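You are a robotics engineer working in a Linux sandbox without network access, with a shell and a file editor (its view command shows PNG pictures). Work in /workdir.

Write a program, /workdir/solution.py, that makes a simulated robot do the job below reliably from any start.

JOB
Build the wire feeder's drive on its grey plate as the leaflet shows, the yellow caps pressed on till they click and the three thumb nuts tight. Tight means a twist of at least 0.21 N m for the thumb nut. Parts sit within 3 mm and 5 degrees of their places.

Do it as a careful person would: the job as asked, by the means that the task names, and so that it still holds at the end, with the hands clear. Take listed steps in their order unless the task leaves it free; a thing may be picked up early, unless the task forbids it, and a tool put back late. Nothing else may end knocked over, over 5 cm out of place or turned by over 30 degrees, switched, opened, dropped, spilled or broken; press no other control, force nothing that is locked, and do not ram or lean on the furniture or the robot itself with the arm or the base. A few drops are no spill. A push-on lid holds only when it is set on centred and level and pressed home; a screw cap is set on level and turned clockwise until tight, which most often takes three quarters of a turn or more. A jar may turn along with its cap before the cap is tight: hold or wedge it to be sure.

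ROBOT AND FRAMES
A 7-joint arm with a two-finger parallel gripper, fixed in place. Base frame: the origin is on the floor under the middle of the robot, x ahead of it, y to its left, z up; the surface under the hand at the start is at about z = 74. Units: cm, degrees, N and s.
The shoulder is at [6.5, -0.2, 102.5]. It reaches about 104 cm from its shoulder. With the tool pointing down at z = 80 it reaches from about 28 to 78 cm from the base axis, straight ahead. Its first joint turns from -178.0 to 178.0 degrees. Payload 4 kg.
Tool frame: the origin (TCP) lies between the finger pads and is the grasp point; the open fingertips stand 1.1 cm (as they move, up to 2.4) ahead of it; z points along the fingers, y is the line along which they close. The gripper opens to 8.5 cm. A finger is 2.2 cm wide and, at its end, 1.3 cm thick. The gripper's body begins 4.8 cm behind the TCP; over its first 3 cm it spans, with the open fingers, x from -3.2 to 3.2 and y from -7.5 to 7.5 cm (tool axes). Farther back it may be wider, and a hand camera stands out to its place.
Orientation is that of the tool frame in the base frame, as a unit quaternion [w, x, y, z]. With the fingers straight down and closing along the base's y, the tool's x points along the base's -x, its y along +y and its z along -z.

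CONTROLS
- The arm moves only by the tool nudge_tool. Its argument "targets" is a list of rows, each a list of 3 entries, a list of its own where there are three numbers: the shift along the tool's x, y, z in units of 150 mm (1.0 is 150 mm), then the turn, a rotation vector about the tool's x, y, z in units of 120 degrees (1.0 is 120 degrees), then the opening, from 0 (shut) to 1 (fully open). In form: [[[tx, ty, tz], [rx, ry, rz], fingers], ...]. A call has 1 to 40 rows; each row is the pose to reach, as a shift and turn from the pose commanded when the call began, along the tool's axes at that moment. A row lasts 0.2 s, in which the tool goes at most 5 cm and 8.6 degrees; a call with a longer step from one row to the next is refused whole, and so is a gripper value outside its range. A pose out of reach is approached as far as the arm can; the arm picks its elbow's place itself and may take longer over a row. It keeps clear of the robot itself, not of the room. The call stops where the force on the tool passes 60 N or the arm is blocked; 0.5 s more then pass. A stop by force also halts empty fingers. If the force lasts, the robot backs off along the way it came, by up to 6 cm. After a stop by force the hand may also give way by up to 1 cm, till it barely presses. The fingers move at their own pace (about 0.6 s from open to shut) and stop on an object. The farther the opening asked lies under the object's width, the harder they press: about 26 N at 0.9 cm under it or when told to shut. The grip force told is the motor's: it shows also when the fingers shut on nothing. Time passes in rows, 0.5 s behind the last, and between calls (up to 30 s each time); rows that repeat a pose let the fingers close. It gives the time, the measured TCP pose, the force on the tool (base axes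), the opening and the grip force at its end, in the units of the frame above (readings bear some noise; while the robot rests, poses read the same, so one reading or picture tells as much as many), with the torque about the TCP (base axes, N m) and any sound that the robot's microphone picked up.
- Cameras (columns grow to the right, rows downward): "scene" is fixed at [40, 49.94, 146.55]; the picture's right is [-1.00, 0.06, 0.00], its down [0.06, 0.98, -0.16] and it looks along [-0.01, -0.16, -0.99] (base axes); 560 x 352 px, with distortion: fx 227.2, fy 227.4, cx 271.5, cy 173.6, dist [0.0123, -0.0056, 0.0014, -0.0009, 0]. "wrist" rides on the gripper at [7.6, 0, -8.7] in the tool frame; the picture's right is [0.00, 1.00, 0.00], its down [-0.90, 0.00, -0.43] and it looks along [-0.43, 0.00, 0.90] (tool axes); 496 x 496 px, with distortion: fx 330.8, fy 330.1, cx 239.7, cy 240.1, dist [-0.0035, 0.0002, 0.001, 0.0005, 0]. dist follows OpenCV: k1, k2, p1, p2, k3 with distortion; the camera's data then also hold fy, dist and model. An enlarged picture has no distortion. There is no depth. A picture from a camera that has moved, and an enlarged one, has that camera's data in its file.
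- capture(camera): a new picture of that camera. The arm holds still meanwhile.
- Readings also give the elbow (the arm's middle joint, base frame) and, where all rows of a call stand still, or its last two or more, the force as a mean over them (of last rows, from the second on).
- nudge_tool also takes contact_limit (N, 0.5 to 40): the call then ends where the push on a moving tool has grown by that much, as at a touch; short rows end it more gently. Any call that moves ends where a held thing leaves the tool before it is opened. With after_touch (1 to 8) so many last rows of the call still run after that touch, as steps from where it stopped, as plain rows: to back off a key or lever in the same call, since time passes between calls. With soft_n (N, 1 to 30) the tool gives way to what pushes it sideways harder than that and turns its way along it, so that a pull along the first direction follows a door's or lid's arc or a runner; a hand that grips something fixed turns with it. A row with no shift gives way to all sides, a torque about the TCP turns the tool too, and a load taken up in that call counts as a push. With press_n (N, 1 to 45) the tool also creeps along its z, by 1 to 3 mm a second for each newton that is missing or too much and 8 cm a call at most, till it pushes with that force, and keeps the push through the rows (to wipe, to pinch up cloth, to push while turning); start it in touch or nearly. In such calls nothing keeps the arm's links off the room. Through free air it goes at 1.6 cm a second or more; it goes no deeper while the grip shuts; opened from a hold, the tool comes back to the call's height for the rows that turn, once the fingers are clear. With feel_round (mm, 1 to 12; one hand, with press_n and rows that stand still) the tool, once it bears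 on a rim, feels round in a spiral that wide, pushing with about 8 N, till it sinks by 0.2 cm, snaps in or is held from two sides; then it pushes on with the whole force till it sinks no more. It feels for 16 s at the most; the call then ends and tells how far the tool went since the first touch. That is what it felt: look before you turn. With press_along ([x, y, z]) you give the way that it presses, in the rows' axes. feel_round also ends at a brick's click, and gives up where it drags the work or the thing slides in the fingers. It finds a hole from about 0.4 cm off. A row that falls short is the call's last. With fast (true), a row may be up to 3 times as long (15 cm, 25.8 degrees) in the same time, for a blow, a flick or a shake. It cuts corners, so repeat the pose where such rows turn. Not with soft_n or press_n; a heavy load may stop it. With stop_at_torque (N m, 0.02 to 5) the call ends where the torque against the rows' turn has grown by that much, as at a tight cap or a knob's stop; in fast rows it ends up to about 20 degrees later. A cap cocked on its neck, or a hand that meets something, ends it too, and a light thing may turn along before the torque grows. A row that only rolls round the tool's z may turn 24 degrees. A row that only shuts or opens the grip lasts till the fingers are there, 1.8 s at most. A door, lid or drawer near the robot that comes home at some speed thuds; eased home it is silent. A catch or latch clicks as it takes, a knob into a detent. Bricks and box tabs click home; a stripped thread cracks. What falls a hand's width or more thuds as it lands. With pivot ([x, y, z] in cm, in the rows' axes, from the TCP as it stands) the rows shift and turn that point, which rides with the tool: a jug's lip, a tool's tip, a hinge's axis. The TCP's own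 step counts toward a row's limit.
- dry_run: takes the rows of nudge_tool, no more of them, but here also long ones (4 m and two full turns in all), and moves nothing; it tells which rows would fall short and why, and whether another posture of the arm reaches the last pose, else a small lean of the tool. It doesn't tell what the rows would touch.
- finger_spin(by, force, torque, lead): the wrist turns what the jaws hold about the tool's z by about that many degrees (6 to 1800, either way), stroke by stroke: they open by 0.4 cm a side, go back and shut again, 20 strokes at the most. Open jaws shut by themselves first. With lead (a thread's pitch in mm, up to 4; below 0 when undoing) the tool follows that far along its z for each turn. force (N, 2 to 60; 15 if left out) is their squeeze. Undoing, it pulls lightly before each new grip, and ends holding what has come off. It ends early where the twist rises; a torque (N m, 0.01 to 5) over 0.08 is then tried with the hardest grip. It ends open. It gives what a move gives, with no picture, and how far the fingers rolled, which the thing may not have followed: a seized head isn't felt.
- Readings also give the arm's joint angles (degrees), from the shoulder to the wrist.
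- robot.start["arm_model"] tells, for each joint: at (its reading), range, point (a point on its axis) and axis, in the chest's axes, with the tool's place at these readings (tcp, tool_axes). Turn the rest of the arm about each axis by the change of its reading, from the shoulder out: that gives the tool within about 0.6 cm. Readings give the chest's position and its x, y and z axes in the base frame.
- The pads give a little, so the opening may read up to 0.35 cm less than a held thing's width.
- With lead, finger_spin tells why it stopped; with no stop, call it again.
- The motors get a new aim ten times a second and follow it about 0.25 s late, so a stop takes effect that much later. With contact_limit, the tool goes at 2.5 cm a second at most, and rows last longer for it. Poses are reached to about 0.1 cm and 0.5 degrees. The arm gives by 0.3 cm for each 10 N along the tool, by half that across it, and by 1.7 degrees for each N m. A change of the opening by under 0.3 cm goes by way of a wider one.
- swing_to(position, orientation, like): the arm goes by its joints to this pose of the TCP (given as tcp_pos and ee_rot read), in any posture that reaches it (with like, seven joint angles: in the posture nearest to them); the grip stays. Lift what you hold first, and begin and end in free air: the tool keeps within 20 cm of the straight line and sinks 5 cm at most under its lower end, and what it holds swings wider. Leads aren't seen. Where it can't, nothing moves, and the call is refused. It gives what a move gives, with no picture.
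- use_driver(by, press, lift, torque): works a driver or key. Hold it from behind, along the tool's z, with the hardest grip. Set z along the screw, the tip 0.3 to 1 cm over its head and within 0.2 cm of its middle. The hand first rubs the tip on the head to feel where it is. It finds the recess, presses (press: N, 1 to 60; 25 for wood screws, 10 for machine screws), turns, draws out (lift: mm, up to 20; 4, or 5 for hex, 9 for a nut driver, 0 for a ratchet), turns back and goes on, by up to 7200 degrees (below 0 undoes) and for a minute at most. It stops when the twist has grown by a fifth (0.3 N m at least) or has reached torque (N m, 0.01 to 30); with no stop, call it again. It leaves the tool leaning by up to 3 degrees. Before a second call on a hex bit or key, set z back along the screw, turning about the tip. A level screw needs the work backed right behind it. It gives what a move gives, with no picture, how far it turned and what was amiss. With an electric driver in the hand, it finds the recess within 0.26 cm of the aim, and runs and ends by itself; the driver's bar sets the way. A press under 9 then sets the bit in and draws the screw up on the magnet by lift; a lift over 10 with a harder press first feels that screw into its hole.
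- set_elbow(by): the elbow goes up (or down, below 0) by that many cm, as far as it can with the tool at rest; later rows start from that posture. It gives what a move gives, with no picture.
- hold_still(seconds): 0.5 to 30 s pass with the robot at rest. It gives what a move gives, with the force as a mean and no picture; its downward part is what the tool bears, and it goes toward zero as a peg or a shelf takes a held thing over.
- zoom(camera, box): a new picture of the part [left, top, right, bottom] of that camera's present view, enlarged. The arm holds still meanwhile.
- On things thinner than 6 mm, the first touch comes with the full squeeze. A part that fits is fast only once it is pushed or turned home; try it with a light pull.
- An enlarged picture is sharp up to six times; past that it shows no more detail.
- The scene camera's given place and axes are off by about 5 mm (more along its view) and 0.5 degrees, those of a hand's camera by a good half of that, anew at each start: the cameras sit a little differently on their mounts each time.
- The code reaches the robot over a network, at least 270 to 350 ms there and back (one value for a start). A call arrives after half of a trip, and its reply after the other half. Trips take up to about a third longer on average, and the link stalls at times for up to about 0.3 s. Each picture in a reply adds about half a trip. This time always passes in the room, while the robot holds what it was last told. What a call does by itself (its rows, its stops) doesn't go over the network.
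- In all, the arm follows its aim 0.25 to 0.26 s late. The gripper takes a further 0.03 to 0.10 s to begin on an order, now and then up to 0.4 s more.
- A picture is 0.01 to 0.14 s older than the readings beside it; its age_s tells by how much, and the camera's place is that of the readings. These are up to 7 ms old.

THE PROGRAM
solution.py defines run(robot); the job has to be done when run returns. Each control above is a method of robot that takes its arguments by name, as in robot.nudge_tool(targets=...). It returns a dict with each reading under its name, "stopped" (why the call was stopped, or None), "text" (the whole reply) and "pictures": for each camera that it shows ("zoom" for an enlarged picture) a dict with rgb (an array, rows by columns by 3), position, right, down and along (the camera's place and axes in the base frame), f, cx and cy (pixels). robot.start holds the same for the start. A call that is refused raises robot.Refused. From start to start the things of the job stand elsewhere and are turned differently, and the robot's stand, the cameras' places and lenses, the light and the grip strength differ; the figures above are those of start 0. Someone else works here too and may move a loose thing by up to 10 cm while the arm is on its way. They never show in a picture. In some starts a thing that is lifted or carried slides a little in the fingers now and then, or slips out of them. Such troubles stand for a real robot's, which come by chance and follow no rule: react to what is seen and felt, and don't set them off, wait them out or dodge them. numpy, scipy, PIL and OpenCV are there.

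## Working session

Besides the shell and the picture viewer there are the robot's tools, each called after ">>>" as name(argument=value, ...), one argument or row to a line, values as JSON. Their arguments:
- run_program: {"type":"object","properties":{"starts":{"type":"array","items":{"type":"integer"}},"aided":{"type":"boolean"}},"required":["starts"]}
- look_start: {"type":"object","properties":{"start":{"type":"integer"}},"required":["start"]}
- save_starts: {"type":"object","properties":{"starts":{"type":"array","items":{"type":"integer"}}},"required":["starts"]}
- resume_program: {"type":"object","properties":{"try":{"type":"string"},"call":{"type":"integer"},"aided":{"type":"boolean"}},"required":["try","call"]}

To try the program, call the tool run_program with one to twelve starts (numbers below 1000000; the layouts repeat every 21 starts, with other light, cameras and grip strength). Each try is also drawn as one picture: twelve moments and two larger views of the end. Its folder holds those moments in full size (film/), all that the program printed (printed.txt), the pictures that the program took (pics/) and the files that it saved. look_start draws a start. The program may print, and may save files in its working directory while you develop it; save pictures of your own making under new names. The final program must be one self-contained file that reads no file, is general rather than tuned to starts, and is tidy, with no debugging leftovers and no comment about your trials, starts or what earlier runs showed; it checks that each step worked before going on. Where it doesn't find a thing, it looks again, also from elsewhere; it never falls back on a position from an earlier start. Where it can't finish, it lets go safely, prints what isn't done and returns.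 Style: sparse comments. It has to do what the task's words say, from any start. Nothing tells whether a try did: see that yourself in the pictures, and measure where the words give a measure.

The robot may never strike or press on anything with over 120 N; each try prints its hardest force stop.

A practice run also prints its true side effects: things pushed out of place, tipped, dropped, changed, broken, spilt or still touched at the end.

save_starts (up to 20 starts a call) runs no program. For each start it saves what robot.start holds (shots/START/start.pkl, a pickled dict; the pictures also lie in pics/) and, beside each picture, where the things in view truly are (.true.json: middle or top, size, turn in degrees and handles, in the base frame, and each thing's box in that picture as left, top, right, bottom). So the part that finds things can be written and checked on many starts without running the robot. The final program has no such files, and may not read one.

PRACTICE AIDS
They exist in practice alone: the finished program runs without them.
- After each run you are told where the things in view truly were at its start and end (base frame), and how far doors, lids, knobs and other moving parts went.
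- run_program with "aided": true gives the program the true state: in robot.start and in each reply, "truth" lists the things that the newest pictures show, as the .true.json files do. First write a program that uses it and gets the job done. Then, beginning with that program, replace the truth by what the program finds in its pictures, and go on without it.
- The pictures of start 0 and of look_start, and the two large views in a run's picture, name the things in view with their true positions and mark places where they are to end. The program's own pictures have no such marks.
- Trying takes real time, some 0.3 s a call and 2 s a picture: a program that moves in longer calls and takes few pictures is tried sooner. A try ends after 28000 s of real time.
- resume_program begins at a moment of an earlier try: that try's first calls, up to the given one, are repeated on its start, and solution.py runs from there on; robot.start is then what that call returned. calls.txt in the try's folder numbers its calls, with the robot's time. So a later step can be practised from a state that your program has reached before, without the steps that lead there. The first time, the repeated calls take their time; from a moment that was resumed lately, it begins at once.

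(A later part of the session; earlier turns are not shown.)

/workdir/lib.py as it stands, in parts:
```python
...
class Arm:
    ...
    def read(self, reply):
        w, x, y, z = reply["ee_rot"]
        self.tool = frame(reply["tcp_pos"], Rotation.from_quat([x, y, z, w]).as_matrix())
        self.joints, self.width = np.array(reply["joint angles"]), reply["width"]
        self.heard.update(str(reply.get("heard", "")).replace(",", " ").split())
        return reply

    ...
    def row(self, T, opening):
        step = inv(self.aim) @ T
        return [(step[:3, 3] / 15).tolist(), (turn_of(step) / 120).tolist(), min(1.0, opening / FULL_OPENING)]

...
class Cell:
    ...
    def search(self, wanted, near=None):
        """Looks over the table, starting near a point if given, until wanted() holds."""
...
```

View /workdir/runs/017_start7/film.png

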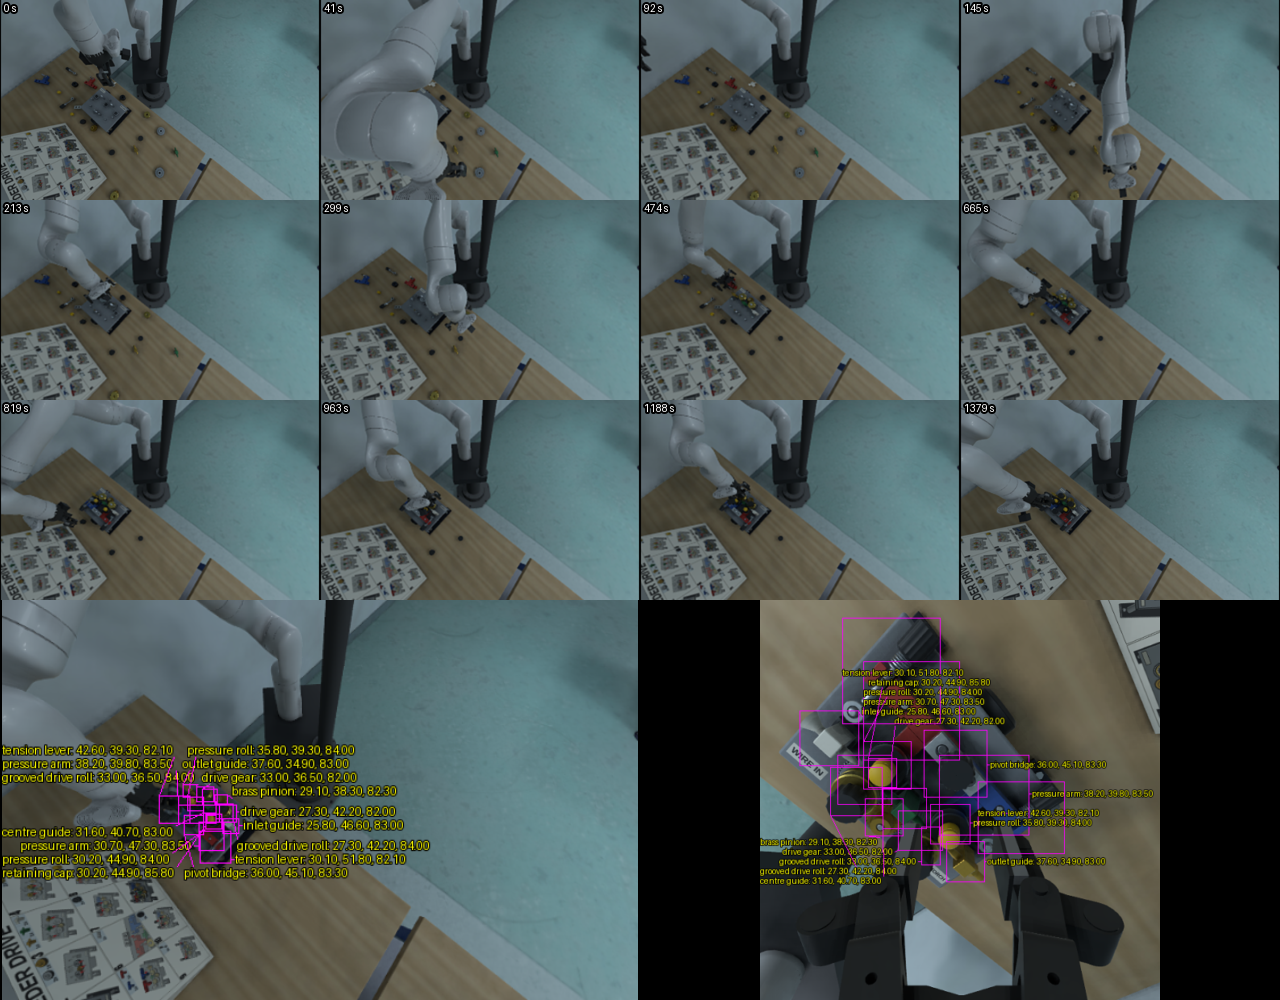

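```bash
cd /workdir
grep -E 'DROPPED|SETBACK|SLID|TRUTH|FELT|survey' runs/017_start7/debug.txt | cut -c1-400; echo ------; grep -E 'STEP|DROPPED|SETBACK|SLID|TRUTH|FELT|survey|twists|grasp' runs/017_start4/debug.txt | cut -c1-420
```

```text
survey 20
SLID [-0.08   0.009  0.015] 0.65 0.65 free [-0.015 -0.019  0.016] [ 0.415 -0.079  0.107] 0.88
SLID [-0.056  0.005  0.049] 0.84 0.64 free [-0.    -0.004 -0.002] [ 0.161 -0.148  0.   ] 0.84
SLID [-0.06   0.011  0.051] 0.8 0.68 free [ 0.002 -0.002 -0.006] [ 0.053 -0.09   0.   ] 0.82
FELT [ 0.009  0.021 -0.035]
------
survey 20
=== STEP gear 95.5
grasp gear [26.754 66.662 73.962] 0 None 4.7 6.300000000000001 [72.715 69.816 76.429 -0.    -0.     2.285]
=== STEP gear 132.5
grasp gear [14.587 76.543 73.962] 0 [0. 0. 1.] 4.7 6.300000000000001 [83.586 76.78  76.506  1.117 -9.937  6.414]
grasp gear [20.323 52.148 73.957] 0 None 4.7 6.300000000000001 [74.652 54.078 76.425  0.    -0.     0.   ]
=== STEP pinion 193.6
grasp pinion [28.643 54.888 73.962] 0 None 2.0 3.6 [67.591 59.373 77.896  0.     0.     7.409]
=== STEP inlet guide 228.4
grasp inlet guide [26.955 33.416 73.962] 0 [0. 0. 1.] 1.56 2.26 [ 60.981  39.093  77.444 -49.532  -6.821  97.841]
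SETBACK no clear way for the hand
grasp inlet guide [26.955 33.416 73.962] 0 [0. 0. 1.] 1.56 2.26 [ 60.981  39.093  77.444 -49.532  -6.821  97.841]
SETBACK no clear way for the hand
grasp inlet guide [26.955 33.416 73.962] 0 [0. 0. 1.] 1.56 2.26 [ 60.981  39.093  77.444 -49.532  -6.821  97.841]
SETBACK no clear way for the hand
grasp inlet guide [26.955 33.416 73.962] 0 [0. 0. 1.] 1.56 2.26 [ 60.981  39.093  77.444 -49.532  -6.821  97.841]
SETBACK no clear way for the hand
grasp inlet guide [26.955 33.416 73.962] 0 [0. 0. 1.] 1.56 2.26 [ 60.981  39.093  77.444 -49.532  -6.821  97.841]
SETBACK no clear way for the hand
grasp inlet guide [26.955 33.416 73.962] 0 [0. 0. 1.] 1.56 2.26 [ 60.981  39.093  77.444 -49.532  -6.821  97.841]
SETBACK no clear way for the hand
grasp inlet guide [26.955 33.416 73.962] 0 [0. 0. 1.] 1.56 2.26 [ 60.981  39.093  77.444 -49.532  -6.821  97.841]
SETBACK no clear way for the hand
grasp inlet guide [26.955 33.416 73.962] 0 [0. 0. 1.] 1.56 2.26 [ 60.981  39.093  77.444 -49.532  -6.821  97.841]
SETBACK no clear way for the hand
=== STEP centre guide 228.4
grasp centre guide [29.508 76.619 73.962] 0 [0. 0. 1.] 1.56 3.16 [ 72.465  79.276  78.973  12.365 -15.72   38.19 ]
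grasp centre guide [22.44  50.023 73.958] 0 None 1.56 3.16 [71.817 52.653 78.904  0.     0.    45.087]
SLID [-0.077  0.005  0.009] 0.66 0.72 free [ 0.042 -0.018 -0.032] [0.304 0.559 0.355] 0.78
FELT [-0.038 -0.049  0.013]
=== STEP outlet guide 403.0
grasp outlet guide [ 3.218 68.825 73.962] 0 None 1.56 3.16 [92.323 68.883 78.908  0.     0.001 70.737]
SETBACK no clear way for the hand
grasp outlet guide [ 3.218 68.825 73.962] 0 None 1.56 3.16 [92.323 68.883 78.908  0.     0.001 70.737]
SETBACK no clear way for the hand
grasp outlet guide [ 3.218 68.825 73.962] 0 None 1.56 3.16 [92.323 68.883 78.908  0.     0.001 70.737]
SETBACK no clear way for the hand
grasp outlet guide [ 3.218 68.825 73.962] 0 None 1.56 3.16 [92.323 68.883 78.908  0.     0.001 70.737]
SETBACK no clear way for the hand
grasp outlet guide [ 3.218 68.825 73.962] 0 None 1.56 3.16 [92.323 68.883 78.908  0.     0.001 70.737]
SETBACK no clear way for the hand
grasp outlet guide [ 3.218 68.825 73.962] 0 None 1.56 3.16 [92.323 68.883 78.908  0.     0.001 70.737]
SETBACK no clear way for the hand
grasp outlet guide [ 3.218 68.825 73.962] 0 None 1.56 3.16 [92.323 68.883 78.908  0.     0.001 70.737]
SETBACK no clear way for the hand
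grasp outlet guide [ 3.218 68.825 73.962] 0 None 1.56 3.16 [92.323 68.883 78.908  0.     0.001 70.737]
SETBACK no clear way for the hand
=== STEP drive roll 403.0
grasp drive roll [34.453 59.092 73.962] 0 None 4.0 5.6 [64.297 65.583 76.831  0.    -0.    -4.297]
SLID [-0.051  0.002  0.048] 0.81 0.64 free [ 0.003 -0.015 -0.007] [-0.099 -0.391 -0.001] 0.8
=== STEP drive roll 502.9
grasp drive roll [10.57  56.707 73.962] 0 None 4.0 5.6 [85.403 56.891 76.831  0.    -0.     4.597]
SLID [-0.051  0.011  0.052] 0.79 0.68 free [ 0.043 -0.002 -0.034] [-0.057  0.08   0.   ] 0.8
=== STEP red arm 537.7
grasp red arm [53.742 13.063 73.962] 0 None 2.0 3.6 [11.323 46.018 76.746  0.001 -0.002 45.751]
=== STEP blue arm 573.9
grasp blue arm [31.07  29.016 73.962] 0 [0. 0. 1.] 1.0 2.6 [45.35  34.798 79.111 -0.    -0.     5.844]
grasp blue arm [19.794 53.254 73.958] 0 None 2.0 3.6 [ 70.483  54.852  76.742   0.     -0.    -89.381]
grasp blue arm [19.97  53.15  73.962] 0 None 2.0 3.6 [ 70.273  54.816  76.746  -0.     -0.001 -89.141]
=== STEP bridge 645.0
grasp bridge [66.508 18.102 73.962] 0 None 2.0 3.6 [ 16.659  63.148  76.646   0.     -0.    -68.351]
SETBACK no clear way for the hand
grasp bridge [54.907 21.669 73.966] 0 None 2.0 3.6 [ 23.902  53.484  76.65   -0.      0.    -45.164]
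FELT [-0.059 -0.13   0.006]
=== STEP pressure roll 731.8
grasp pressure roll [49.762 17.432 73.962] 0 None 3.55 5.15 [21.668 47.494 77.184 -0.     0.    -6.668]
DROPPED the pressure roll slipped out of the fingers [45.12 28.84 94.32] [ 8.017  1.131 13.356]
TRUTH True [{'name': 'pressure roll', 'centre': [49.9, 17.6, 83.9], 'yaw': 15.0, 'tilt': 1, 't': 748.6}, {'name': 'pressure roll', 'centre': [49.3, 19.4, 75.0], 'yaw': 13.0, 'tilt': 0, 't': 757.7}]
grasp pressure roll [49.281 19.405 73.962] 0 None 3.55 5.15 [ 23.96   47.789  77.184   0.     -0.    -23.96 ]
=== STEP pressure roll 794.7
grasp pressure roll [62.499  4.526 73.962] 0 None 3.55 5.15 [ 4.55  57.069 77.184  0.    -0.    -4.55 ]
=== STEP cap 828.3
grasp cap [60.841 14.187 73.962] 0 None 1.9 3.5 [14.508 56.637 76.749  0.     0.     0.492]
=== STEP cap 860.4
grasp cap [82.061 23.545 73.962] 0 [0. 0. 1.] 1.9 3.5 [ 17.203  79.627  76.847  -0.769 -19.985  -2.203]
grasp cap [57.015 15.301 73.966] 0 None 1.9 3.5 [16.7   53.251 76.754  0.     0.     0.   ]
=== STEP lever 920.5
grasp lever [66.641 28.66  73.982] 0 None 1.8 3.4000000000000004 [ 25.301  67.064  77.722   0.      0.    120.25 ]
SLID [-0.068 -0.028  0.016] 0.85 0.85 free [0.004 0.002 0.061] [-0.084  1.41  -0.336] 0.9
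=== STEP lever 956.1
grasp lever [69.792 -3.075 73.982] 0 None 1.8 3.4000000000000004 [  -2.759   63.856   77.722   -0.      -0.    -145.584]
SETBACK no clear way for the hand
grasp lever [69.792 -3.075 73.982] 0 None 1.8 3.4000000000000004 [  -2.759   63.856   77.722   -0.      -0.    -145.584]
SETBACK no clear way for the hand
grasp lever [69.792 -3.075 73.982] 0 None 1.8 3.4000000000000004 [  -2.759   63.856   77.722   -0.      -0.    -145.584]
SETBACK no clear way for the hand
grasp lever [69.792 -3.075 73.982] 0 None 1.8 3.4000000000000004 [  -2.759   63.856   77.722   -0.      -0.    -145.584]
SETBACK no clear way for the hand
grasp lever [69.792 -3.075 73.982] 0 None 1.8 3.4000000000000004 [  -2.759   63.856   77.722   -0.      -0.    -145.584]
SETBACK no clear way for the hand
grasp lever [69.792 -3.075 73.982] 0 None 1.8 3.4000000000000004 [  -2.759   63.856   77.722   -0.      -0.    -145.584]
SETBACK no clear way for the hand
grasp lever [69.792 -3.075 73.982] 0 None 1.8 3.4000000000000004 [  -2.759   63.856   77.722   -0.      -0.    -145.584]
SETBACK no clear way for the hand
grasp lever [69.792 -3.075 73.982] 0 None 1.8 3.4000000000000004 [  -2.759   63.856   77.722   -0.      -0.    -145.584]
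SETBACK no clear way for the hand
=== STEP nut 956.1
grasp nut [47.923 46.444 73.962] 0 None 2.9 4.5 [47.936 62.561 77.044  0.    -0.    -2.936]
twists 2300 0.07131803998192879 [0.0, 0.1, 0.14, 0.13, 0.22, 0.23, 0.18, 0.32, 0.33]
=== STEP nut 1192.8
grasp nut [14.659 46.311 73.962] 0 None 2.9 4.5 [79.422 47.113 77.044 -0.    -0.001 -4.422]
twists 100 0.7014944630473047 [0.0, 0.01, 0.02, 0.1, 0.03, 0.0, 0.0, 0.06, 0.04, 0.01, 0.06, 0.01, 0.03, 0.09, 0.0, 0.06, 0.02, 0.07, 0.02, 0.05, 0.03, 0.03, 0.0, 0.02, 0.05, -0.02, 0.06, -0.02, 0.03, 0.0, 0.05, 0.02, 0.01, 0.02]
twists 2200 0.1181611297139711 [0.0, 0.03, 0.1, 0.16, 0.17, 0.08, 0.15, 0.2, 0.26, 0.23, 0.26, 0.31, 0.25, 0.43]
=== STEP nut 1415.7
grasp nut [32.68  70.626 73.962] 0 [0. 0. 1.] 2.9 4.5 [69.293 75.24  76.864  0.995 -9.95   5.707]
grasp nut [22.44  50.023 73.958] 0 None 2.9 4.5 [71.817 52.653 77.04   0.    -0.     0.   ]
twists 100 0.7676632715895345 [0.0, 0.06, 0.01, -0.03, 0.0, 0.03, 0.04, -0.02, -0.02, 0.03, -0.03, 0.03, 0.02, 0.02, -0.01, 0.05, 0.01, 0.01, 0.0, 0.04, 0.01, 0.03, -0.01, 0.01, 0.04, 0.0, 0.0, 0.02, -0.01, -0.01, 0.02, 0.06, 0.03, 0.01]
twists 2200 0.18432993825620092 [0.0, 0.14, 0.28, 0.15, 0.38, 0.31]
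```

View /workdir/runs/017_start4/film.png

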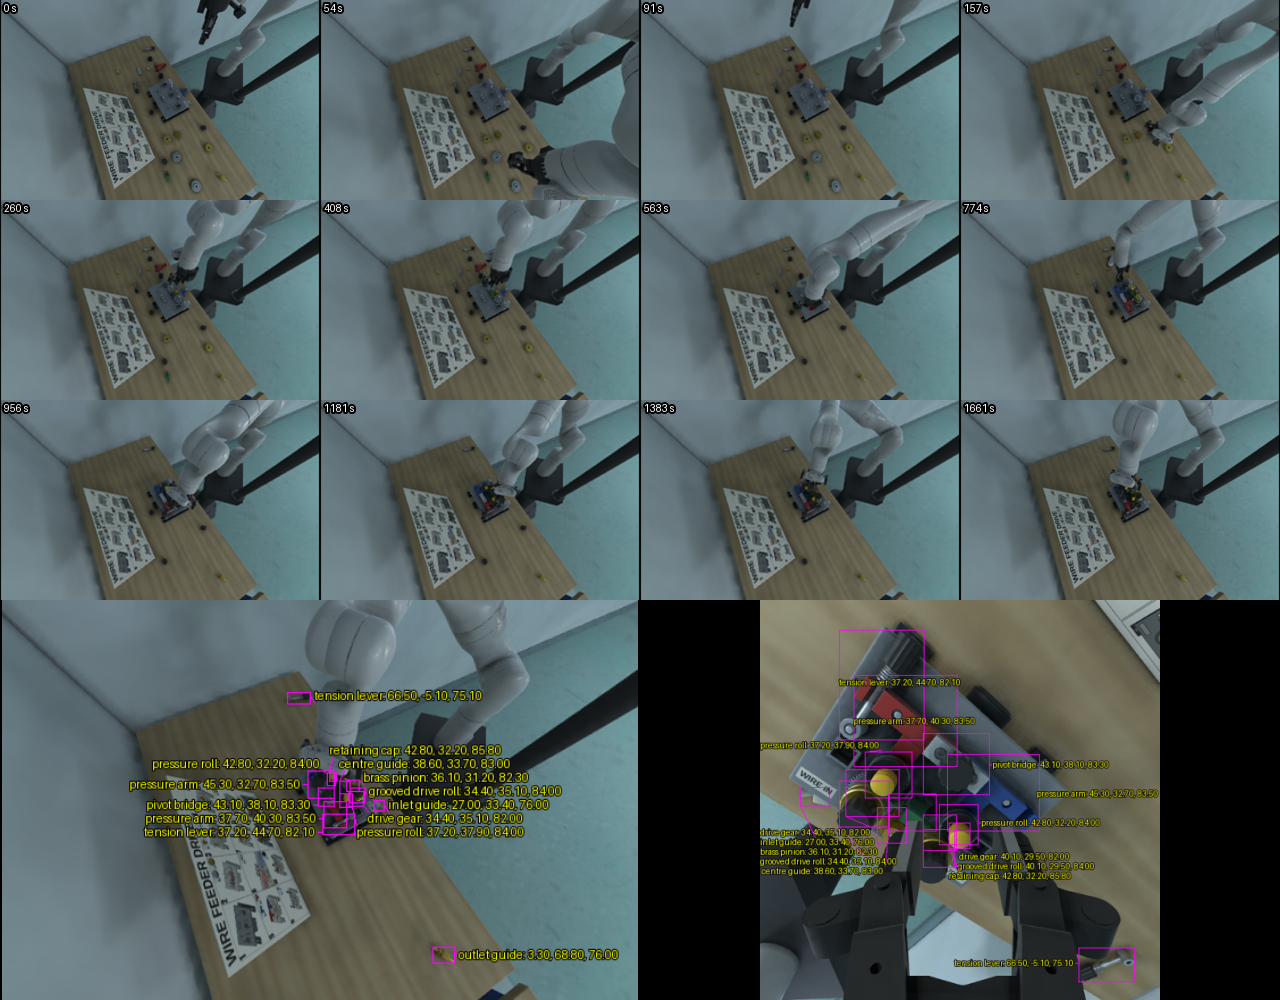

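```bash
cd /workdir && python3 - <<'EOF'
import re
L=open('runs/017_start4/debug.txt').read().split('\n')
last=None;prev=''
for i,l in enumerate(L):
    if l.startswith('   dry'):
        m=re.search(r'\(row.*',l).group(0); m=re.sub(r'short by [\d.]+ cm and [\d.]+ degrees','',m)
        m=re.sub(r'row \d+','row',m)
        if not prev.startswith('   dry') and prev.startswith('grasp') and prev==last: pass
        key=m
        if key!=globals().get('lk'):
            print('     ',l[:60],'...',re.search(r'\(row.*',l).group(0)[:150])
        lk=key
    elif l.startswith('   ['):
        move=l
    elif l.startswith('grasp') or l.startswith('==='):
        if l!=last and l.startswith('grasp'): print(l[:150], re.search(r'q \[.*?\]',move).group(0)); lk=None
        last=l if l.startswith('grasp') else last
    prev=l
EOF
```

```text
grasp gear [26.754 66.662 73.962] 0 None 4.7 6.300000000000001 [72.715 69.816 76.429 -0.    -0.     2.285] q [21, 45, 19, 39, -14, 82, 6]
grasp gear [14.587 76.543 73.962] 0 [0. 0. 1.] 4.7 6.300000000000001 [83.586 76.78  76.506  1.117 -9.937  6.414] q [50, 26, -2, 95, 2, 60, 68]
grasp gear [20.323 52.148 73.957] 0 None 4.7 6.300000000000001 [74.652 54.078 76.425  0.    -0.     0.   ] q [80, 36, 7, 95, -7, 40, 6]
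grasp pinion [28.643 54.888 73.962] 0 None 2.0 3.6 [67.591 59.373 77.896  0.     0.     7.409] q [41, 26, 0, 95, 0, 59, 74]
grasp inlet guide [26.955 33.416 73.962] 0 [0. 0. 1.] 1.56 2.26 [ 60.981  39.093  77.444 -49.532  -6.821  97.841] q [61, 23, 21, 98, -9, 61, -87]
         dry would fall short: row 32, 33, 34, 35, 36, 37 (row 32: ... (row 32: joint 6, 7 at its end (1 is at the shoulder); short by 0.1 cm and 56.0 degrees; another posture of the arm reaches the last pose)
         dry would fall short: row 32, 33, 34, 35, 36, 37 (row 32: ... (row 32: the arm would meet the robot's body; short by 0.4 cm and 114.0 degrees; another posture of the arm reaches the last pose)
         dry would fall short: row 32, 33, 34, 35, 36, 37 (row 32: ... (row 32: joint 6, 7 at its end (1 is at the shoulder); short by 0.3 cm and 43.0 degrees; another posture of the arm reaches the last pose)
         dry would fall short: row 32, 33, 34, 35, 36, 37 (row 32: ... (row 32: joint 7 at its end (1 is at the shoulder); short by 0.2 cm and 125.0 degrees; another posture of the arm reaches the last pose)
         dry would fall short: row 32, 33, 34, 35, 36, 37 (row 32: ... (row 32: joint 6, 7 at its end (1 is at the shoulder); short by 0.2 cm and 40.0 degrees; another posture of the arm reaches the last pose)
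         dry would fall short: row 32, 33, 34, 35, 36, 37 (row 32: ... (row 32: the arm would meet the robot's body; short by 0.4 cm and 114.0 degrees; another posture of the arm reaches the last pose)
         dry would fall short: row 32, 33, 34, 35, 36, 37 (row 32: ... (row 32: joint 6, 7 at its end (1 is at the shoulder); short by 0.3 cm and 43.0 degrees; another posture of the arm reaches the last pose)
         dry would fall short: row 32, 33, 34, 35, 36, 37 (row 32: ... (row 32: joint 7 at its end (1 is at the shoulder); short by 0.2 cm and 125.0 degrees; another posture of the arm reaches the last pose)
         dry would fall short: row 32, 33, 34, 35, 36, 37 (row 32: ... (row 32: joint 6, 7 at its end (1 is at the shoulder); short by 0.2 cm and 40.0 degrees; another posture of the arm reaches the last pose)
         dry would fall short: row 32, 33, 34, 35, 36, 37 (row 32: ... (row 32: the arm would meet the robot's body; short by 0.4 cm and 114.0 degrees; another posture of the arm reaches the last pose)
         dry would fall short: row 32, 33, 34, 35, 36, 37 (row 32: ... (row 32: joint 6, 7 at its end (1 is at the shoulder); short by 0.3 cm and 43.0 degrees; another posture of the arm reaches the last pose)
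         dry would fall short: row 32, 33, 34, 35, 36, 37 (row 32: ... (row 32: joint 7 at its end (1 is at the shoulder); short by 0.2 cm and 125.0 degrees; another posture of the arm reaches the last pose)
         dry would fall short: row 32, 33, 34, 35, 36, 37 (row 32: ... (row 32: joint 6, 7 at its end (1 is at the shoulder); short by 0.2 cm and 40.0 degrees; another posture of the arm reaches the last pose)
         dry would fall short: row 32, 33, 34, 35, 36, 37 (row 32: ... (row 32: the arm would meet the robot's body; short by 0.4 cm and 114.0 degrees; another posture of the arm reaches the last pose)
         dry would fall short: row 32, 33, 34, 35, 36, 37 (row 32: ... (row 32: joint 6, 7 at its end (1 is at the shoulder); short by 0.3 cm and 43.0 degrees; another posture of the arm reaches the last pose)
         dry would fall short: row 32, 33, 34, 35, 36, 37 (row 32: ... (row 32: joint 7 at its end (1 is at the shoulder); short by 0.2 cm and 125.0 degrees; another posture of the arm reaches the last pose)
         dry would fall short: row 32, 33, 34, 35, 36, 37 (row 32: ... (row 32: joint 6, 7 at its end (1 is at the shoulder); short by 0.2 cm and 40.0 degrees; another posture of the arm reaches the last pose)
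         dry would fall short: row 32, 33, 34, 35, 36, 37 (row 32: ... (row 32: the arm would meet the robot's body; short by 0.4 cm and 114.0 degrees; another posture of the arm reaches the last pose)
         dry would fall short: row 32, 33, 34, 35, 36, 37 (row 32: ... (row 32: joint 6, 7 at its end (1 is at the shoulder); short by 0.3 cm and 43.0 degrees; another posture of the arm reaches the last pose)
         dry would fall short: row 32, 33, 34, 35, 36, 37 (row 32: ... (row 32: joint 7 at its end (1 is at the shoulder); short by 0.2 cm and 125.0 degrees; another posture of the arm reaches the last pose)
         dry would fall short: row 32, 33, 34, 35, 36, 37 (row 32: ... (row 32: joint 6, 7 at its end (1 is at the shoulder); short by 0.2 cm and 40.0 degrees; another posture of the arm reaches the last pose)
         dry would fall short: row 32, 33, 34, 35, 36, 37 (row 32: ... (row 32: the arm would meet the robot's body; short by 0.4 cm and 114.0 degrees; another posture of the arm reaches the last pose)
         dry would fall short: row 32, 33, 34, 35, 36, 37 (row 32: ... (row 32: joint 6, 7 at its end (1 is at the shoulder); short by 0.3 cm and 43.0 degrees; another posture of the arm reaches the last pose)
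         dry would fall short: row 32, 33, 34, 35, 36, 37 (row 32: ... (row 32: joint 7 at its end (1 is at the shoulder); short by 0.2 cm and 125.0 degrees; another posture of the arm reaches the last pose)
         dry would fall short: row 32, 33, 34, 35, 36, 37 (row 32: ... (row 32: joint 6, 7 at its end (1 is at the shoulder); short by 0.2 cm and 40.0 degrees; another posture of the arm reaches the last pose)
         dry would fall short: row 32, 33, 34, 35, 36, 37 (row 32: ... (row 32: the arm would meet the robot's body; short by 0.4 cm and 114.0 degrees; another posture of the arm reaches the last pose)
         dry would fall short: row 32, 33, 34, 35, 36, 37 (row 32: ... (row 32: joint 6, 7 at its end (1 is at the shoulder); short by 0.3 cm and 43.0 degrees; another posture of the arm reaches the last pose)
         dry would fall short: row 32, 33, 34, 35, 36, 37 (row 32: ... (row 32: joint 7 at its end (1 is at the shoulder); short by 0.2 cm and 125.0 degrees; another posture of the arm reaches the last pose)
         dry would fall short: row 32, 33, 34, 35, 36, 37 (row 32: ... (row 32: joint 6, 7 at its end (1 is at the shoulder); short by 0.2 cm and 40.0 degrees; another posture of the arm reaches the last pose)
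         dry would fall short: row 32, 33, 34, 35, 36, 37 (row 32: ... (row 32: the arm would meet the robot's body; short by 0.4 cm and 114.0 degrees; another posture of the arm reaches the last pose)
         dry would fall short: row 32, 33, 34, 35, 36, 37 (row 32: ... (row 32: joint 6, 7 at its end (1 is at the shoulder); short by 0.3 cm and 43.0 degrees; another posture of the arm reaches the last pose)
         dry would fall short: row 32, 33, 34, 35, 36, 37 (row 32: ... (row 32: joint 7 at its end (1 is at the shoulder); short by 0.2 cm and 125.0 degrees; another posture of the arm reaches the last pose)
         dry would fall short: row 32, 33, 34, 35, 36, 37 (row 32: ... (row 32: joint 6, 7 at its end (1 is at the shoulder); short by 0.2 cm and 40.0 degrees; another posture of the arm reaches the last pose)
grasp centre guide [29.508 76.619 73.962] 0 [0. 0. 1.] 1.56 3.16 [ 72.465  79.276  78.973  12.365 -15.72   38.19 ] q [61, 23, 21, 98, -9, 61, -87]
grasp centre guide [22.44  50.023 73.958] 0 None 1.56 3.16 [71.817 52.653 78.904  0.     0.    45.087] q [56, 32, -7, 101, -22, 38, 72]
grasp outlet guide [ 3.218 68.825 73.962] 0 None 1.56 3.16 [92.323 68.883 78.908  0.     0.001 70.737] q [64, 27, 28, 90, -14, 66, -78]
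         dry would fall short: row 26, 27, 28, 29, 30 (row 26: joi ... (row 26: joint 7 at its end (1 is at the shoulder); short by 0.6 cm and 105.0 degrees; another posture of the arm reaches the last pose)
         dry would fall short: row 26, 27, 28, 29, 30 (row 26: joi ... (row 26: joint 6, 7 at its end (1 is at the shoulder); short by 1.0 cm and 95.0 degrees; another posture of the arm reaches the last pose)
         dry would fall short: row 26, 27, 28, 29, 30 (row 26: joi ... (row 26: joint 7 at its end (1 is at the shoulder); short by 0.6 cm and 117.0 degrees; another posture of the arm reaches the last pose)
         dry would fall short: row 26, 27, 28, 29, 30 (row 26: joi ... (row 26: joint 6, 7 at its end (1 is at the shoulder); short by 0.9 cm and 106.0 degrees; another posture of the arm reaches the last pose)
         dry would fall short: row 10, 11, 12, 13, 14, 15, 16, 17, ... (row 10: joint 6 at its end (1 is at the shoulder); short by 0.9 cm and 4.0 degrees; another posture of the arm reaches the last pose)
         dry would fall short: row 26, 27, 28, 29, 30 (row 26: joi ... (row 26: joint 7 at its end (1 is at the shoulder); short by 0.6 cm and 105.0 degrees; another posture of the arm reaches the last pose)
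         dry would fall short: row 26, 27, 28, 29, 30 (row 26: joi ... (row 26: joint 6, 7 at its end (1 is at the shoulder); short by 1.0 cm and 95.0 degrees; another posture of the arm reaches the last pose)
         dry would fall short: row 26, 27, 28, 29, 30 (row 26: joi ... (row 26: joint 7 at its end (1 is at the shoulder); short by 0.6 cm and 117.0 degrees; another posture of the arm reaches the last pose)
         dry would fall short: row 26, 27, 28, 29, 30 (row 26: joi ... (row 26: joint 6, 7 at its end (1 is at the shoulder); short by 0.9 cm and 106.0 degrees; another posture of the arm reaches the last pose)
         dry would fall short: row 10, 11, 12, 13, 14, 15, 16, 17, ... (row 10: joint 6 at its end (1 is at the shoulder); short by 0.9 cm and 4.0 degrees; another posture of the arm reaches the last pose)
         dry would fall short: row 26, 27, 28, 29, 30 (row 26: joi ... (row 26: joint 7 at its end (1 is at the shoulder); short by 0.6 cm and 105.0 degrees; another posture of the arm reaches the last pose)
         dry would fall short: row 26, 27, 28, 29, 30 (row 26: joi ... (row 26: joint 6, 7 at its end (1 is at the shoulder); short by 1.0 cm and 95.0 degrees; another posture of the arm reaches the last pose)
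         dry would fall short: row 26, 27, 28, 29, 30 (row 26: joi ... (row 26: joint 7 at its end (1 is at the shoulder); short by 0.6 cm and 117.0 degrees; another posture of the arm reaches the last pose)
         dry would fall short: row 26, 27, 28, 29, 30 (row 26: joi ... (row 26: joint 6, 7 at its end (1 is at the shoulder); short by 0.9 cm and 106.0 degrees; another posture of the arm reaches the last pose)
         dry would fall short: row 10, 11, 12, 13, 14, 15, 16, 17, ... (row 10: joint 6 at its end (1 is at the shoulder); short by 0.9 cm and 4.0 degrees; another posture of the arm reaches the last pose)
         dry would fall short: row 26, 27, 28, 29, 30 (row 26: joi ... (row 26: joint 7 at its end (1 is at the shoulder); short by 0.6 cm and 105.0 degrees; another posture of the arm reaches the last pose)
         dry would fall short: row 26, 27, 28, 29, 30 (row 26: joi ... (row 26: joint 6, 7 at its end (1 is at the shoulder); short by 1.0 cm and 95.0 degrees; another posture of the arm reaches the last pose)
         dry would fall short: row 26, 27, 28, 29, 30 (row 26: joi ... (row 26: joint 7 at its end (1 is at the shoulder); short by 0.6 cm and 117.0 degrees; another posture of the arm reaches the last pose)
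         dry would fall short: row 26, 27, 28, 29, 30 (row 26: joi ... (row 26: joint 6, 7 at its end (1 is at the shoulder); short by 0.9 cm and 106.0 degrees; another posture of the arm reaches the last pose)
         dry would fall short: row 10, 11, 12, 13, 14, 15, 16, 17, ... (row 10: joint 6 at its end (1 is at the shoulder); short by 0.9 cm and 4.0 degrees; another posture of the arm reaches the last pose)
         dry would fall short: row 26, 27, 28, 29, 30 (row 26: joi ... (row 26: joint 7 at its end (1 is at the shoulder); short by 0.6 cm and 105.0 degrees; another posture of the arm reaches the last pose)
         dry would fall short: row 26, 27, 28, 29, 30 (row 26: joi ... (row 26: joint 6, 7 at its end (1 is at the shoulder); short by 1.0 cm and 95.0 degrees; another posture of the arm reaches the last pose)
         dry would fall short: row 26, 27, 28, 29, 30 (row 26: joi ... (row 26: joint 7 at its end (1 is at the shoulder); short by 0.6 cm and 117.0 degrees; another posture of the arm reaches the last pose)
         dry would fall short: row 26, 27, 28, 29, 30 (row 26: joi ... (row 26: joint 6, 7 at its end (1 is at the shoulder); short by 0.9 cm and 106.0 degrees; another posture of the arm reaches the last pose)
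         dry would fall short: row 10, 11, 12, 13, 14, 15, 16, 17, ... (row 10: joint 6 at its end (1 is at the shoulder); short by 0.9 cm and 4.0 degrees; another posture of the arm reaches the last pose)
         dry would fall short: row 26, 27, 28, 29, 30 (row 26: joi ... (row 26: joint 7 at its end (1 is at the shoulder); short by 0.6 cm and 105.0 degrees; another posture of the arm reaches the last pose)
         dry would fall short: row 26, 27, 28, 29, 30 (row 26: joi ... (row 26: joint 6, 7 at its end (1 is at the shoulder); short by 1.0 cm and 95.0 degrees; another posture of the arm reaches the last pose)
         dry would fall short: row 26, 27, 28, 29, 30 (row 26: joi ... (row 26: joint 7 at its end (1 is at the shoulder); short by 0.6 cm and 117.0 degrees; another posture of the arm reaches the last pose)
         dry would fall short: row 26, 27, 28, 29, 30 (row 26: joi ... (row 26: joint 6, 7 at its end (1 is at the shoulder); short by 0.9 cm and 106.0 degrees; another posture of the arm reaches the last pose)
         dry would fall short: row 10, 11, 12, 13, 14, 15, 16, 17, ... (row 10: joint 6 at its end (1 is at the shoulder); short by 0.9 cm and 4.0 degrees; another posture of the arm reaches the last pose)
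         dry would fall short: row 26, 27, 28, 29, 30 (row 26: joi ... (row 26: joint 7 at its end (1 is at the shoulder); short by 0.6 cm and 105.0 degrees; another posture of the arm reaches the last pose)
         dry would fall short: row 26, 27, 28, 29, 30 (row 26: joi ... (row 26: joint 6, 7 at its end (1 is at the shoulder); short by 1.0 cm and 95.0 degrees; another posture of the arm reaches the last pose)
         dry would fall short: row 26, 27, 28, 29, 30 (row 26: joi ... (row 26: joint 7 at its end (1 is at the shoulder); short by 0.6 cm and 117.0 degrees; another posture of the arm reaches the last pose)
         dry would fall short: row 26, 27, 28, 29, 30 (row 26: joi ... (row 26: joint 6, 7 at its end (1 is at the shoulder); short by 0.9 cm and 106.0 degrees; another posture of the arm reaches the last pose)
         dry would fall short: row 10, 11, 12, 13, 14, 15, 16, 17, ... (row 10: joint 6 at its end (1 is at the shoulder); short by 0.9 cm and 4.0 degrees; another posture of the arm reaches the last pose)
         dry would fall short: row 26, 27, 28, 29, 30 (row 26: joi ... (row 26: joint 7 at its end (1 is at the shoulder); short by 0.6 cm and 105.0 degrees; another posture of the arm reaches the last pose)
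         dry would fall short: row 26, 27, 28, 29, 30 (row 26: joi ... (row 26: joint 6, 7 at its end (1 is at the shoulder); short by 1.0 cm and 95.0 degrees; another posture of the arm reaches the last pose)
         dry would fall short: row 26, 27, 28, 29, 30 (row 26: joi ... (row 26: joint 7 at its end (1 is at the shoulder); short by 0.6 cm and 117.0 degrees; another posture of the arm reaches the last pose)
         dry would fall short: row 26, 27, 28, 29, 30 (row 26: joi ... (row 26: joint 6, 7 at its end (1 is at the shoulder); short by 0.9 cm and 106.0 degrees; another posture of the arm reaches the last pose)
         dry would fall short: row 10, 11, 12, 13, 14, 15, 16, 17, ... (row 10: joint 6 at its end (1 is at the shoulder); short by 0.9 cm and 4.0 degrees; another posture of the arm reaches the last pose)
grasp drive roll [34.453 59.092 73.962] 0 None 4.0 5.6 [64.297 65.583 76.831  0.    -0.    -4.297] q [64, 27, 28, 90, -14, 66, -78]
grasp drive roll [10.57  56.707 73.962] 0 None 4.0 5.6 [85.403 56.891 76.831  0.    -0.     4.597] q [65, 24, 20, 94, -9, 64, -57]
grasp red arm [53.742 13.063 73.962] 0 None 2.0 3.6 [11.323 46.018 76.746  0.001 -0.002 45.751] q [35, 24, -10, 93, 5, 63, 59]
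grasp blue arm [31.07  29.016 73.962] 0 [0. 0. 1.] 1.0 2.6 [45.35  34.798 79.111 -0.    -0.     5.844] q [62, 36, 17, 77, -11, 69, -90]
grasp blue arm [19.794 53.254 73.958] 0 None 2.0 3.6 [ 70.483  54.852  76.742   0.     -0.    -89.381] q [65, 37, -13, 88, 10, 56, -9]
grasp blue arm [19.97  53.15  73.962] 0 None 2.0 3.6 [ 70.273  54.816  76.746  -0.     -0.001 -89.141] q [77, 42, 11, 80, -8, 58, -83]
grasp bridge [66.508 18.102 73.962] 0 None 2.0 3.6 [ 16.659  63.148  76.646   0.     -0.    -68.351] q [49, 36, 19, 78, -12, 68, -74]
         dry would fall short: row 26, 27 (row 26: joint 6, 7 at i ... (row 26: joint 6, 7 at its end (1 is at the shoulder); short by 0.2 cm and 43.0 degrees; another posture of the arm reaches the last pose)
grasp bridge [54.907 21.669 73.966] 0 None 2.0 3.6 [ 23.902  53.484  76.65   -0.      0.    -45.164] q [31, 40, 12, 84, -10, 56, -37]
grasp pressure roll [49.762 17.432 73.962] 0 None 3.55 5.15 [21.668 47.494 77.184 -0.     0.    -6.668] q [34, 35, -18, 79, 11, 68, 81]
grasp pressure roll [49.281 19.405 73.962] 0 None 3.55 5.15 [ 23.96   47.789  77.184   0.     -0.    -23.96 ] q [42, 12, 8, 92, -2, 61, 2]
grasp pressure roll [62.499  4.526 73.962] 0 None 3.55 5.15 [ 4.55  57.069 77.184  0.    -0.    -4.55 ] q [51, 30, 1, 82, 0, 69, 5]
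grasp cap [60.841 14.187 73.962] 0 None 1.9 3.5 [14.508 56.637 76.749  0.     0.     0.492] q [44, 29, 4, 83, -2, 68, 6]
grasp cap [82.061 23.545 73.962] 0 [0. 0. 1.] 1.9 3.5 [ 17.203  79.627  76.847  -0.769 -19.985  -2.203] q [51, 28, 1, 82, -1, 70, 0]
grasp cap [57.015 15.301 73.966] 0 None 1.9 3.5 [16.7   53.251 76.754  0.     0.     0.   ] q [-6, 37, -21, 99, -6, 34, 57]
grasp lever [66.641 28.66  73.982] 0 None 1.8 3.4000000000000004 [ 25.301  67.064  77.722   0.      0.    120.25 ] q [39, 28, -3, 82, 1, 71, 2]
grasp lever [69.792 -3.075 73.982] 0 None 1.8 3.4000000000000004 [  -2.759   63.856   77.722   -0.      -0.    -145.584] q [50, 32, -8, 82, 4, 67, 4]
         dry would fall short: row 26, 27, 28, 29, 30, 31 (row 26: ... (row 26: joint 7 at its end (1 is at the shoulder); short by 0.1 cm and 24.0 degrees; another posture of the arm reaches the last pose)
         dry would fall short: row 26, 27, 28, 29, 30, 31 (row 26: ... (row 26: joint 6, 7 at its end (1 is at the shoulder); short by 0.2 cm and 12.0 degrees; another posture of the arm reaches the last pose)
         dry would fall short: row 26, 27, 28, 29, 30, 31 (row 26: ... (row 26: joint 7 at its end (1 is at the shoulder); short by 0.2 cm and 28.0 degrees; another posture of the arm reaches the last pose)
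         dry would fall short: row 26, 27, 28, 29, 30, 31 (row 26: ... (row 26: joint 6, 7 at its end (1 is at the shoulder); short by 0.3 cm and 20.0 degrees; another posture of the arm reaches the last pose)
         dry would fall short: row 26, 27, 28, 29, 30, 31 (row 26: ... (row 26: joint 7 at its end (1 is at the shoulder); short by 0.1 cm and 24.0 degrees; another posture of the arm reaches the last pose)
         dry would fall short: row 26, 27, 28, 29, 30, 31 (row 26: ... (row 26: joint 6, 7 at its end (1 is at the shoulder); short by 0.2 cm and 12.0 degrees; another posture of the arm reaches the last pose)
         dry would fall short: row 26, 27, 28, 29, 30, 31 (row 26: ... (row 26: joint 7 at its end (1 is at the shoulder); short by 0.2 cm and 28.0 degrees; another posture of the arm reaches the last pose)
         dry would fall short: row 26, 27, 28, 29, 30, 31 (row 26: ... (row 26: joint 6, 7 at its end (1 is at the shoulder); short by 0.3 cm and 20.0 degrees; another posture of the arm reaches the last pose)
         dry would fall short: row 26, 27, 28, 29, 30, 31 (row 26: ... (row 26: joint 7 at its end (1 is at the shoulder); short by 0.1 cm and 24.0 degrees; another posture of the arm reaches the last pose)
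         dry would fall short: row 26, 27, 28, 29, 30, 31 (row 26: ... (row 26: joint 6, 7 at its end (1 is at the shoulder); short by 0.2 cm and 12.0 degrees; another posture of the arm reaches the last pose)
         dry would fall short: row 26, 27, 28, 29, 30, 31 (row 26: ... (row 26: joint 7 at its end (1 is at the shoulder); short by 0.2 cm and 28.0 degrees; another posture of the arm reaches the last pose)
         dry would fall short: row 26, 27, 28, 29, 30, 31 (row 26: ... (row 26: joint 6, 7 at its end (1 is at the shoulder); short by 0.3 cm and 20.0 degrees; another posture of the arm reaches the last pose)
         dry would fall short: row 26, 27, 28, 29, 30, 31 (row 26: ... (row 26: joint 7 at its end (1 is at the shoulder); short by 0.1 cm and 24.0 degrees; another posture of the arm reaches the last pose)
         dry would fall short: row 26, 27, 28, 29, 30, 31 (row 26: ... (row 26: joint 6, 7 at its end (1 is at the shoulder); short by 0.2 cm and 12.0 degrees; another posture of the arm reaches the last pose)
         dry would fall short: row 26, 27, 28, 29, 30, 31 (row 26: ... (row 26: joint 7 at its end (1 is at the shoulder); short by 0.2 cm and 28.0 degrees; another posture of the arm reaches the last pose)
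         dry would fall short: row 26, 27, 28, 29, 30, 31 (row 26: ... (row 26: joint 6, 7 at its end (1 is at the shoulder); short by 0.3 cm and 20.0 degrees; another posture of the arm reaches the last pose)
         dry would fall short: row 26, 27, 28, 29, 30, 31 (row 26: ... (row 26: joint 7 at its end (1 is at the shoulder); short by 0.1 cm and 24.0 degrees; another posture of the arm reaches the last pose)
         dry would fall short: row 26, 27, 28, 29, 30, 31 (row 26: ... (row 26: joint 6, 7 at its end (1 is at the shoulder); short by 0.2 cm and 12.0 degrees; another posture of the arm reaches the last pose)
         dry would fall short: row 26, 27, 28, 29, 30, 31 (row 26: ... (row 26: joint 7 at its end (1 is at the shoulder); short by 0.2 cm and 28.0 degrees; another posture of the arm reaches the last pose)
         dry would fall short: row 26, 27, 28, 29, 30, 31 (row 26: ... (row 26: joint 6, 7 at its end (1 is at the shoulder); short by 0.3 cm and 20.0 degrees; another posture of the arm reaches the last pose)
         dry would fall short: row 26, 27, 28, 29, 30, 31 (row 26: ... (row 26: joint 7 at its end (1 is at the shoulder); short by 0.1 cm and 24.0 degrees; another posture of the arm reaches the last pose)
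         dry would fall short: row 26, 27, 28, 29, 30, 31 (row 26: ... (row 26: joint 6, 7 at its end (1 is at the shoulder); short by 0.2 cm and 12.0 degrees; another posture of the arm reaches the last pose)
         dry would fall short: row 26, 27, 28, 29, 30, 31 (row 26: ... (row 26: joint 7 at its end (1 is at the shoulder); short by 0.2 cm and 28.0 degrees; another posture of the arm reaches the last pose)
         dry would fall short: row 26, 27, 28, 29, 30, 31 (row 26: ... (row 26: joint 6, 7 at its end (1 is at the shoulder); short by 0.3 cm and 20.0 degrees; another posture of the arm reaches the last pose)
         dry would fall short: row 26, 27, 28, 29, 30, 31 (row 26: ... (row 26: joint 7 at its end (1 is at the shoulder); short by 0.1 cm and 24.0 degrees; another posture of the arm reaches the last pose)
         dry would fall short: row 26, 27, 28, 29, 30, 31 (row 26: ... (row 26: joint 6, 7 at its end (1 is at the shoulder); short by 0.2 cm and 12.0 degrees; another posture of the arm reaches the last pose)
         dry would fall short: row 26, 27, 28, 29, 30, 31 (row 26: ... (row 26: joint 7 at its end (1 is at the shoulder); short by 0.2 cm and 28.0 degrees; another posture of the arm reaches the last pose)
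         dry would fall short: row 26, 27, 28, 29, 30, 31 (row 26: ... (row 26: joint 6, 7 at its end (1 is at the shoulder); short by 0.3 cm and 20.0 degrees; another posture of the arm reaches the last pose)
         dry would fall short: row 26, 27, 28, 29, 30, 31 (row 26: ... (row 26: joint 7 at its end (1 is at the shoulder); short by 0.1 cm and 24.0 degrees; another posture of the arm reaches the last pose)
         dry would fall short: row 26, 27, 28, 29, 30, 31 (row 26: ... (row 26: joint 6, 7 at its end (1 is at the shoulder); short by 0.2 cm and 12.0 degrees; another posture of the arm reaches the last pose)
         dry would fall short: row 26, 27, 28, 29, 30, 31 (row 26: ... (row 26: joint 7 at its end (1 is at the shoulder); short by 0.2 cm and 28.0 degrees; another posture of the arm reaches the last pose)
         dry would fall short: row 26, 27, 28, 29, 30, 31 (row 26: ... (row 26: joint 6, 7 at its end (1 is at the shoulder); short by 0.3 cm and 20.0 degrees; another posture of the arm reaches the last pose)
grasp nut [47.923 46.444 73.962] 0 None 2.9 4.5 [47.936 62.561 77.044  0.    -0.    -2.936] q [50, 32, -8, 82, 4, 67, 4]
grasp nut [14.659 46.311 73.962] 0 None 2.9 4.5 [79.422 47.113 77.044 -0.    -0.001 -4.422] q [30, 26, -31, 90, 14, 68, 13]
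grasp nut [32.68  70.626 73.962] 0 [0. 0. 1.] 2.9 4.5 [69.293 75.24  76.864  0.995 -9.95   5.707] q [-2, 46, -81, 89, 46, 84, -30]
grasp nut [22.44  50.023 73.958] 0 None 2.9 4.5 [71.817 52.653 77.04   0.    -0.     0.   ] q [66, 35, -8, 97, 8, 39, -6]
```

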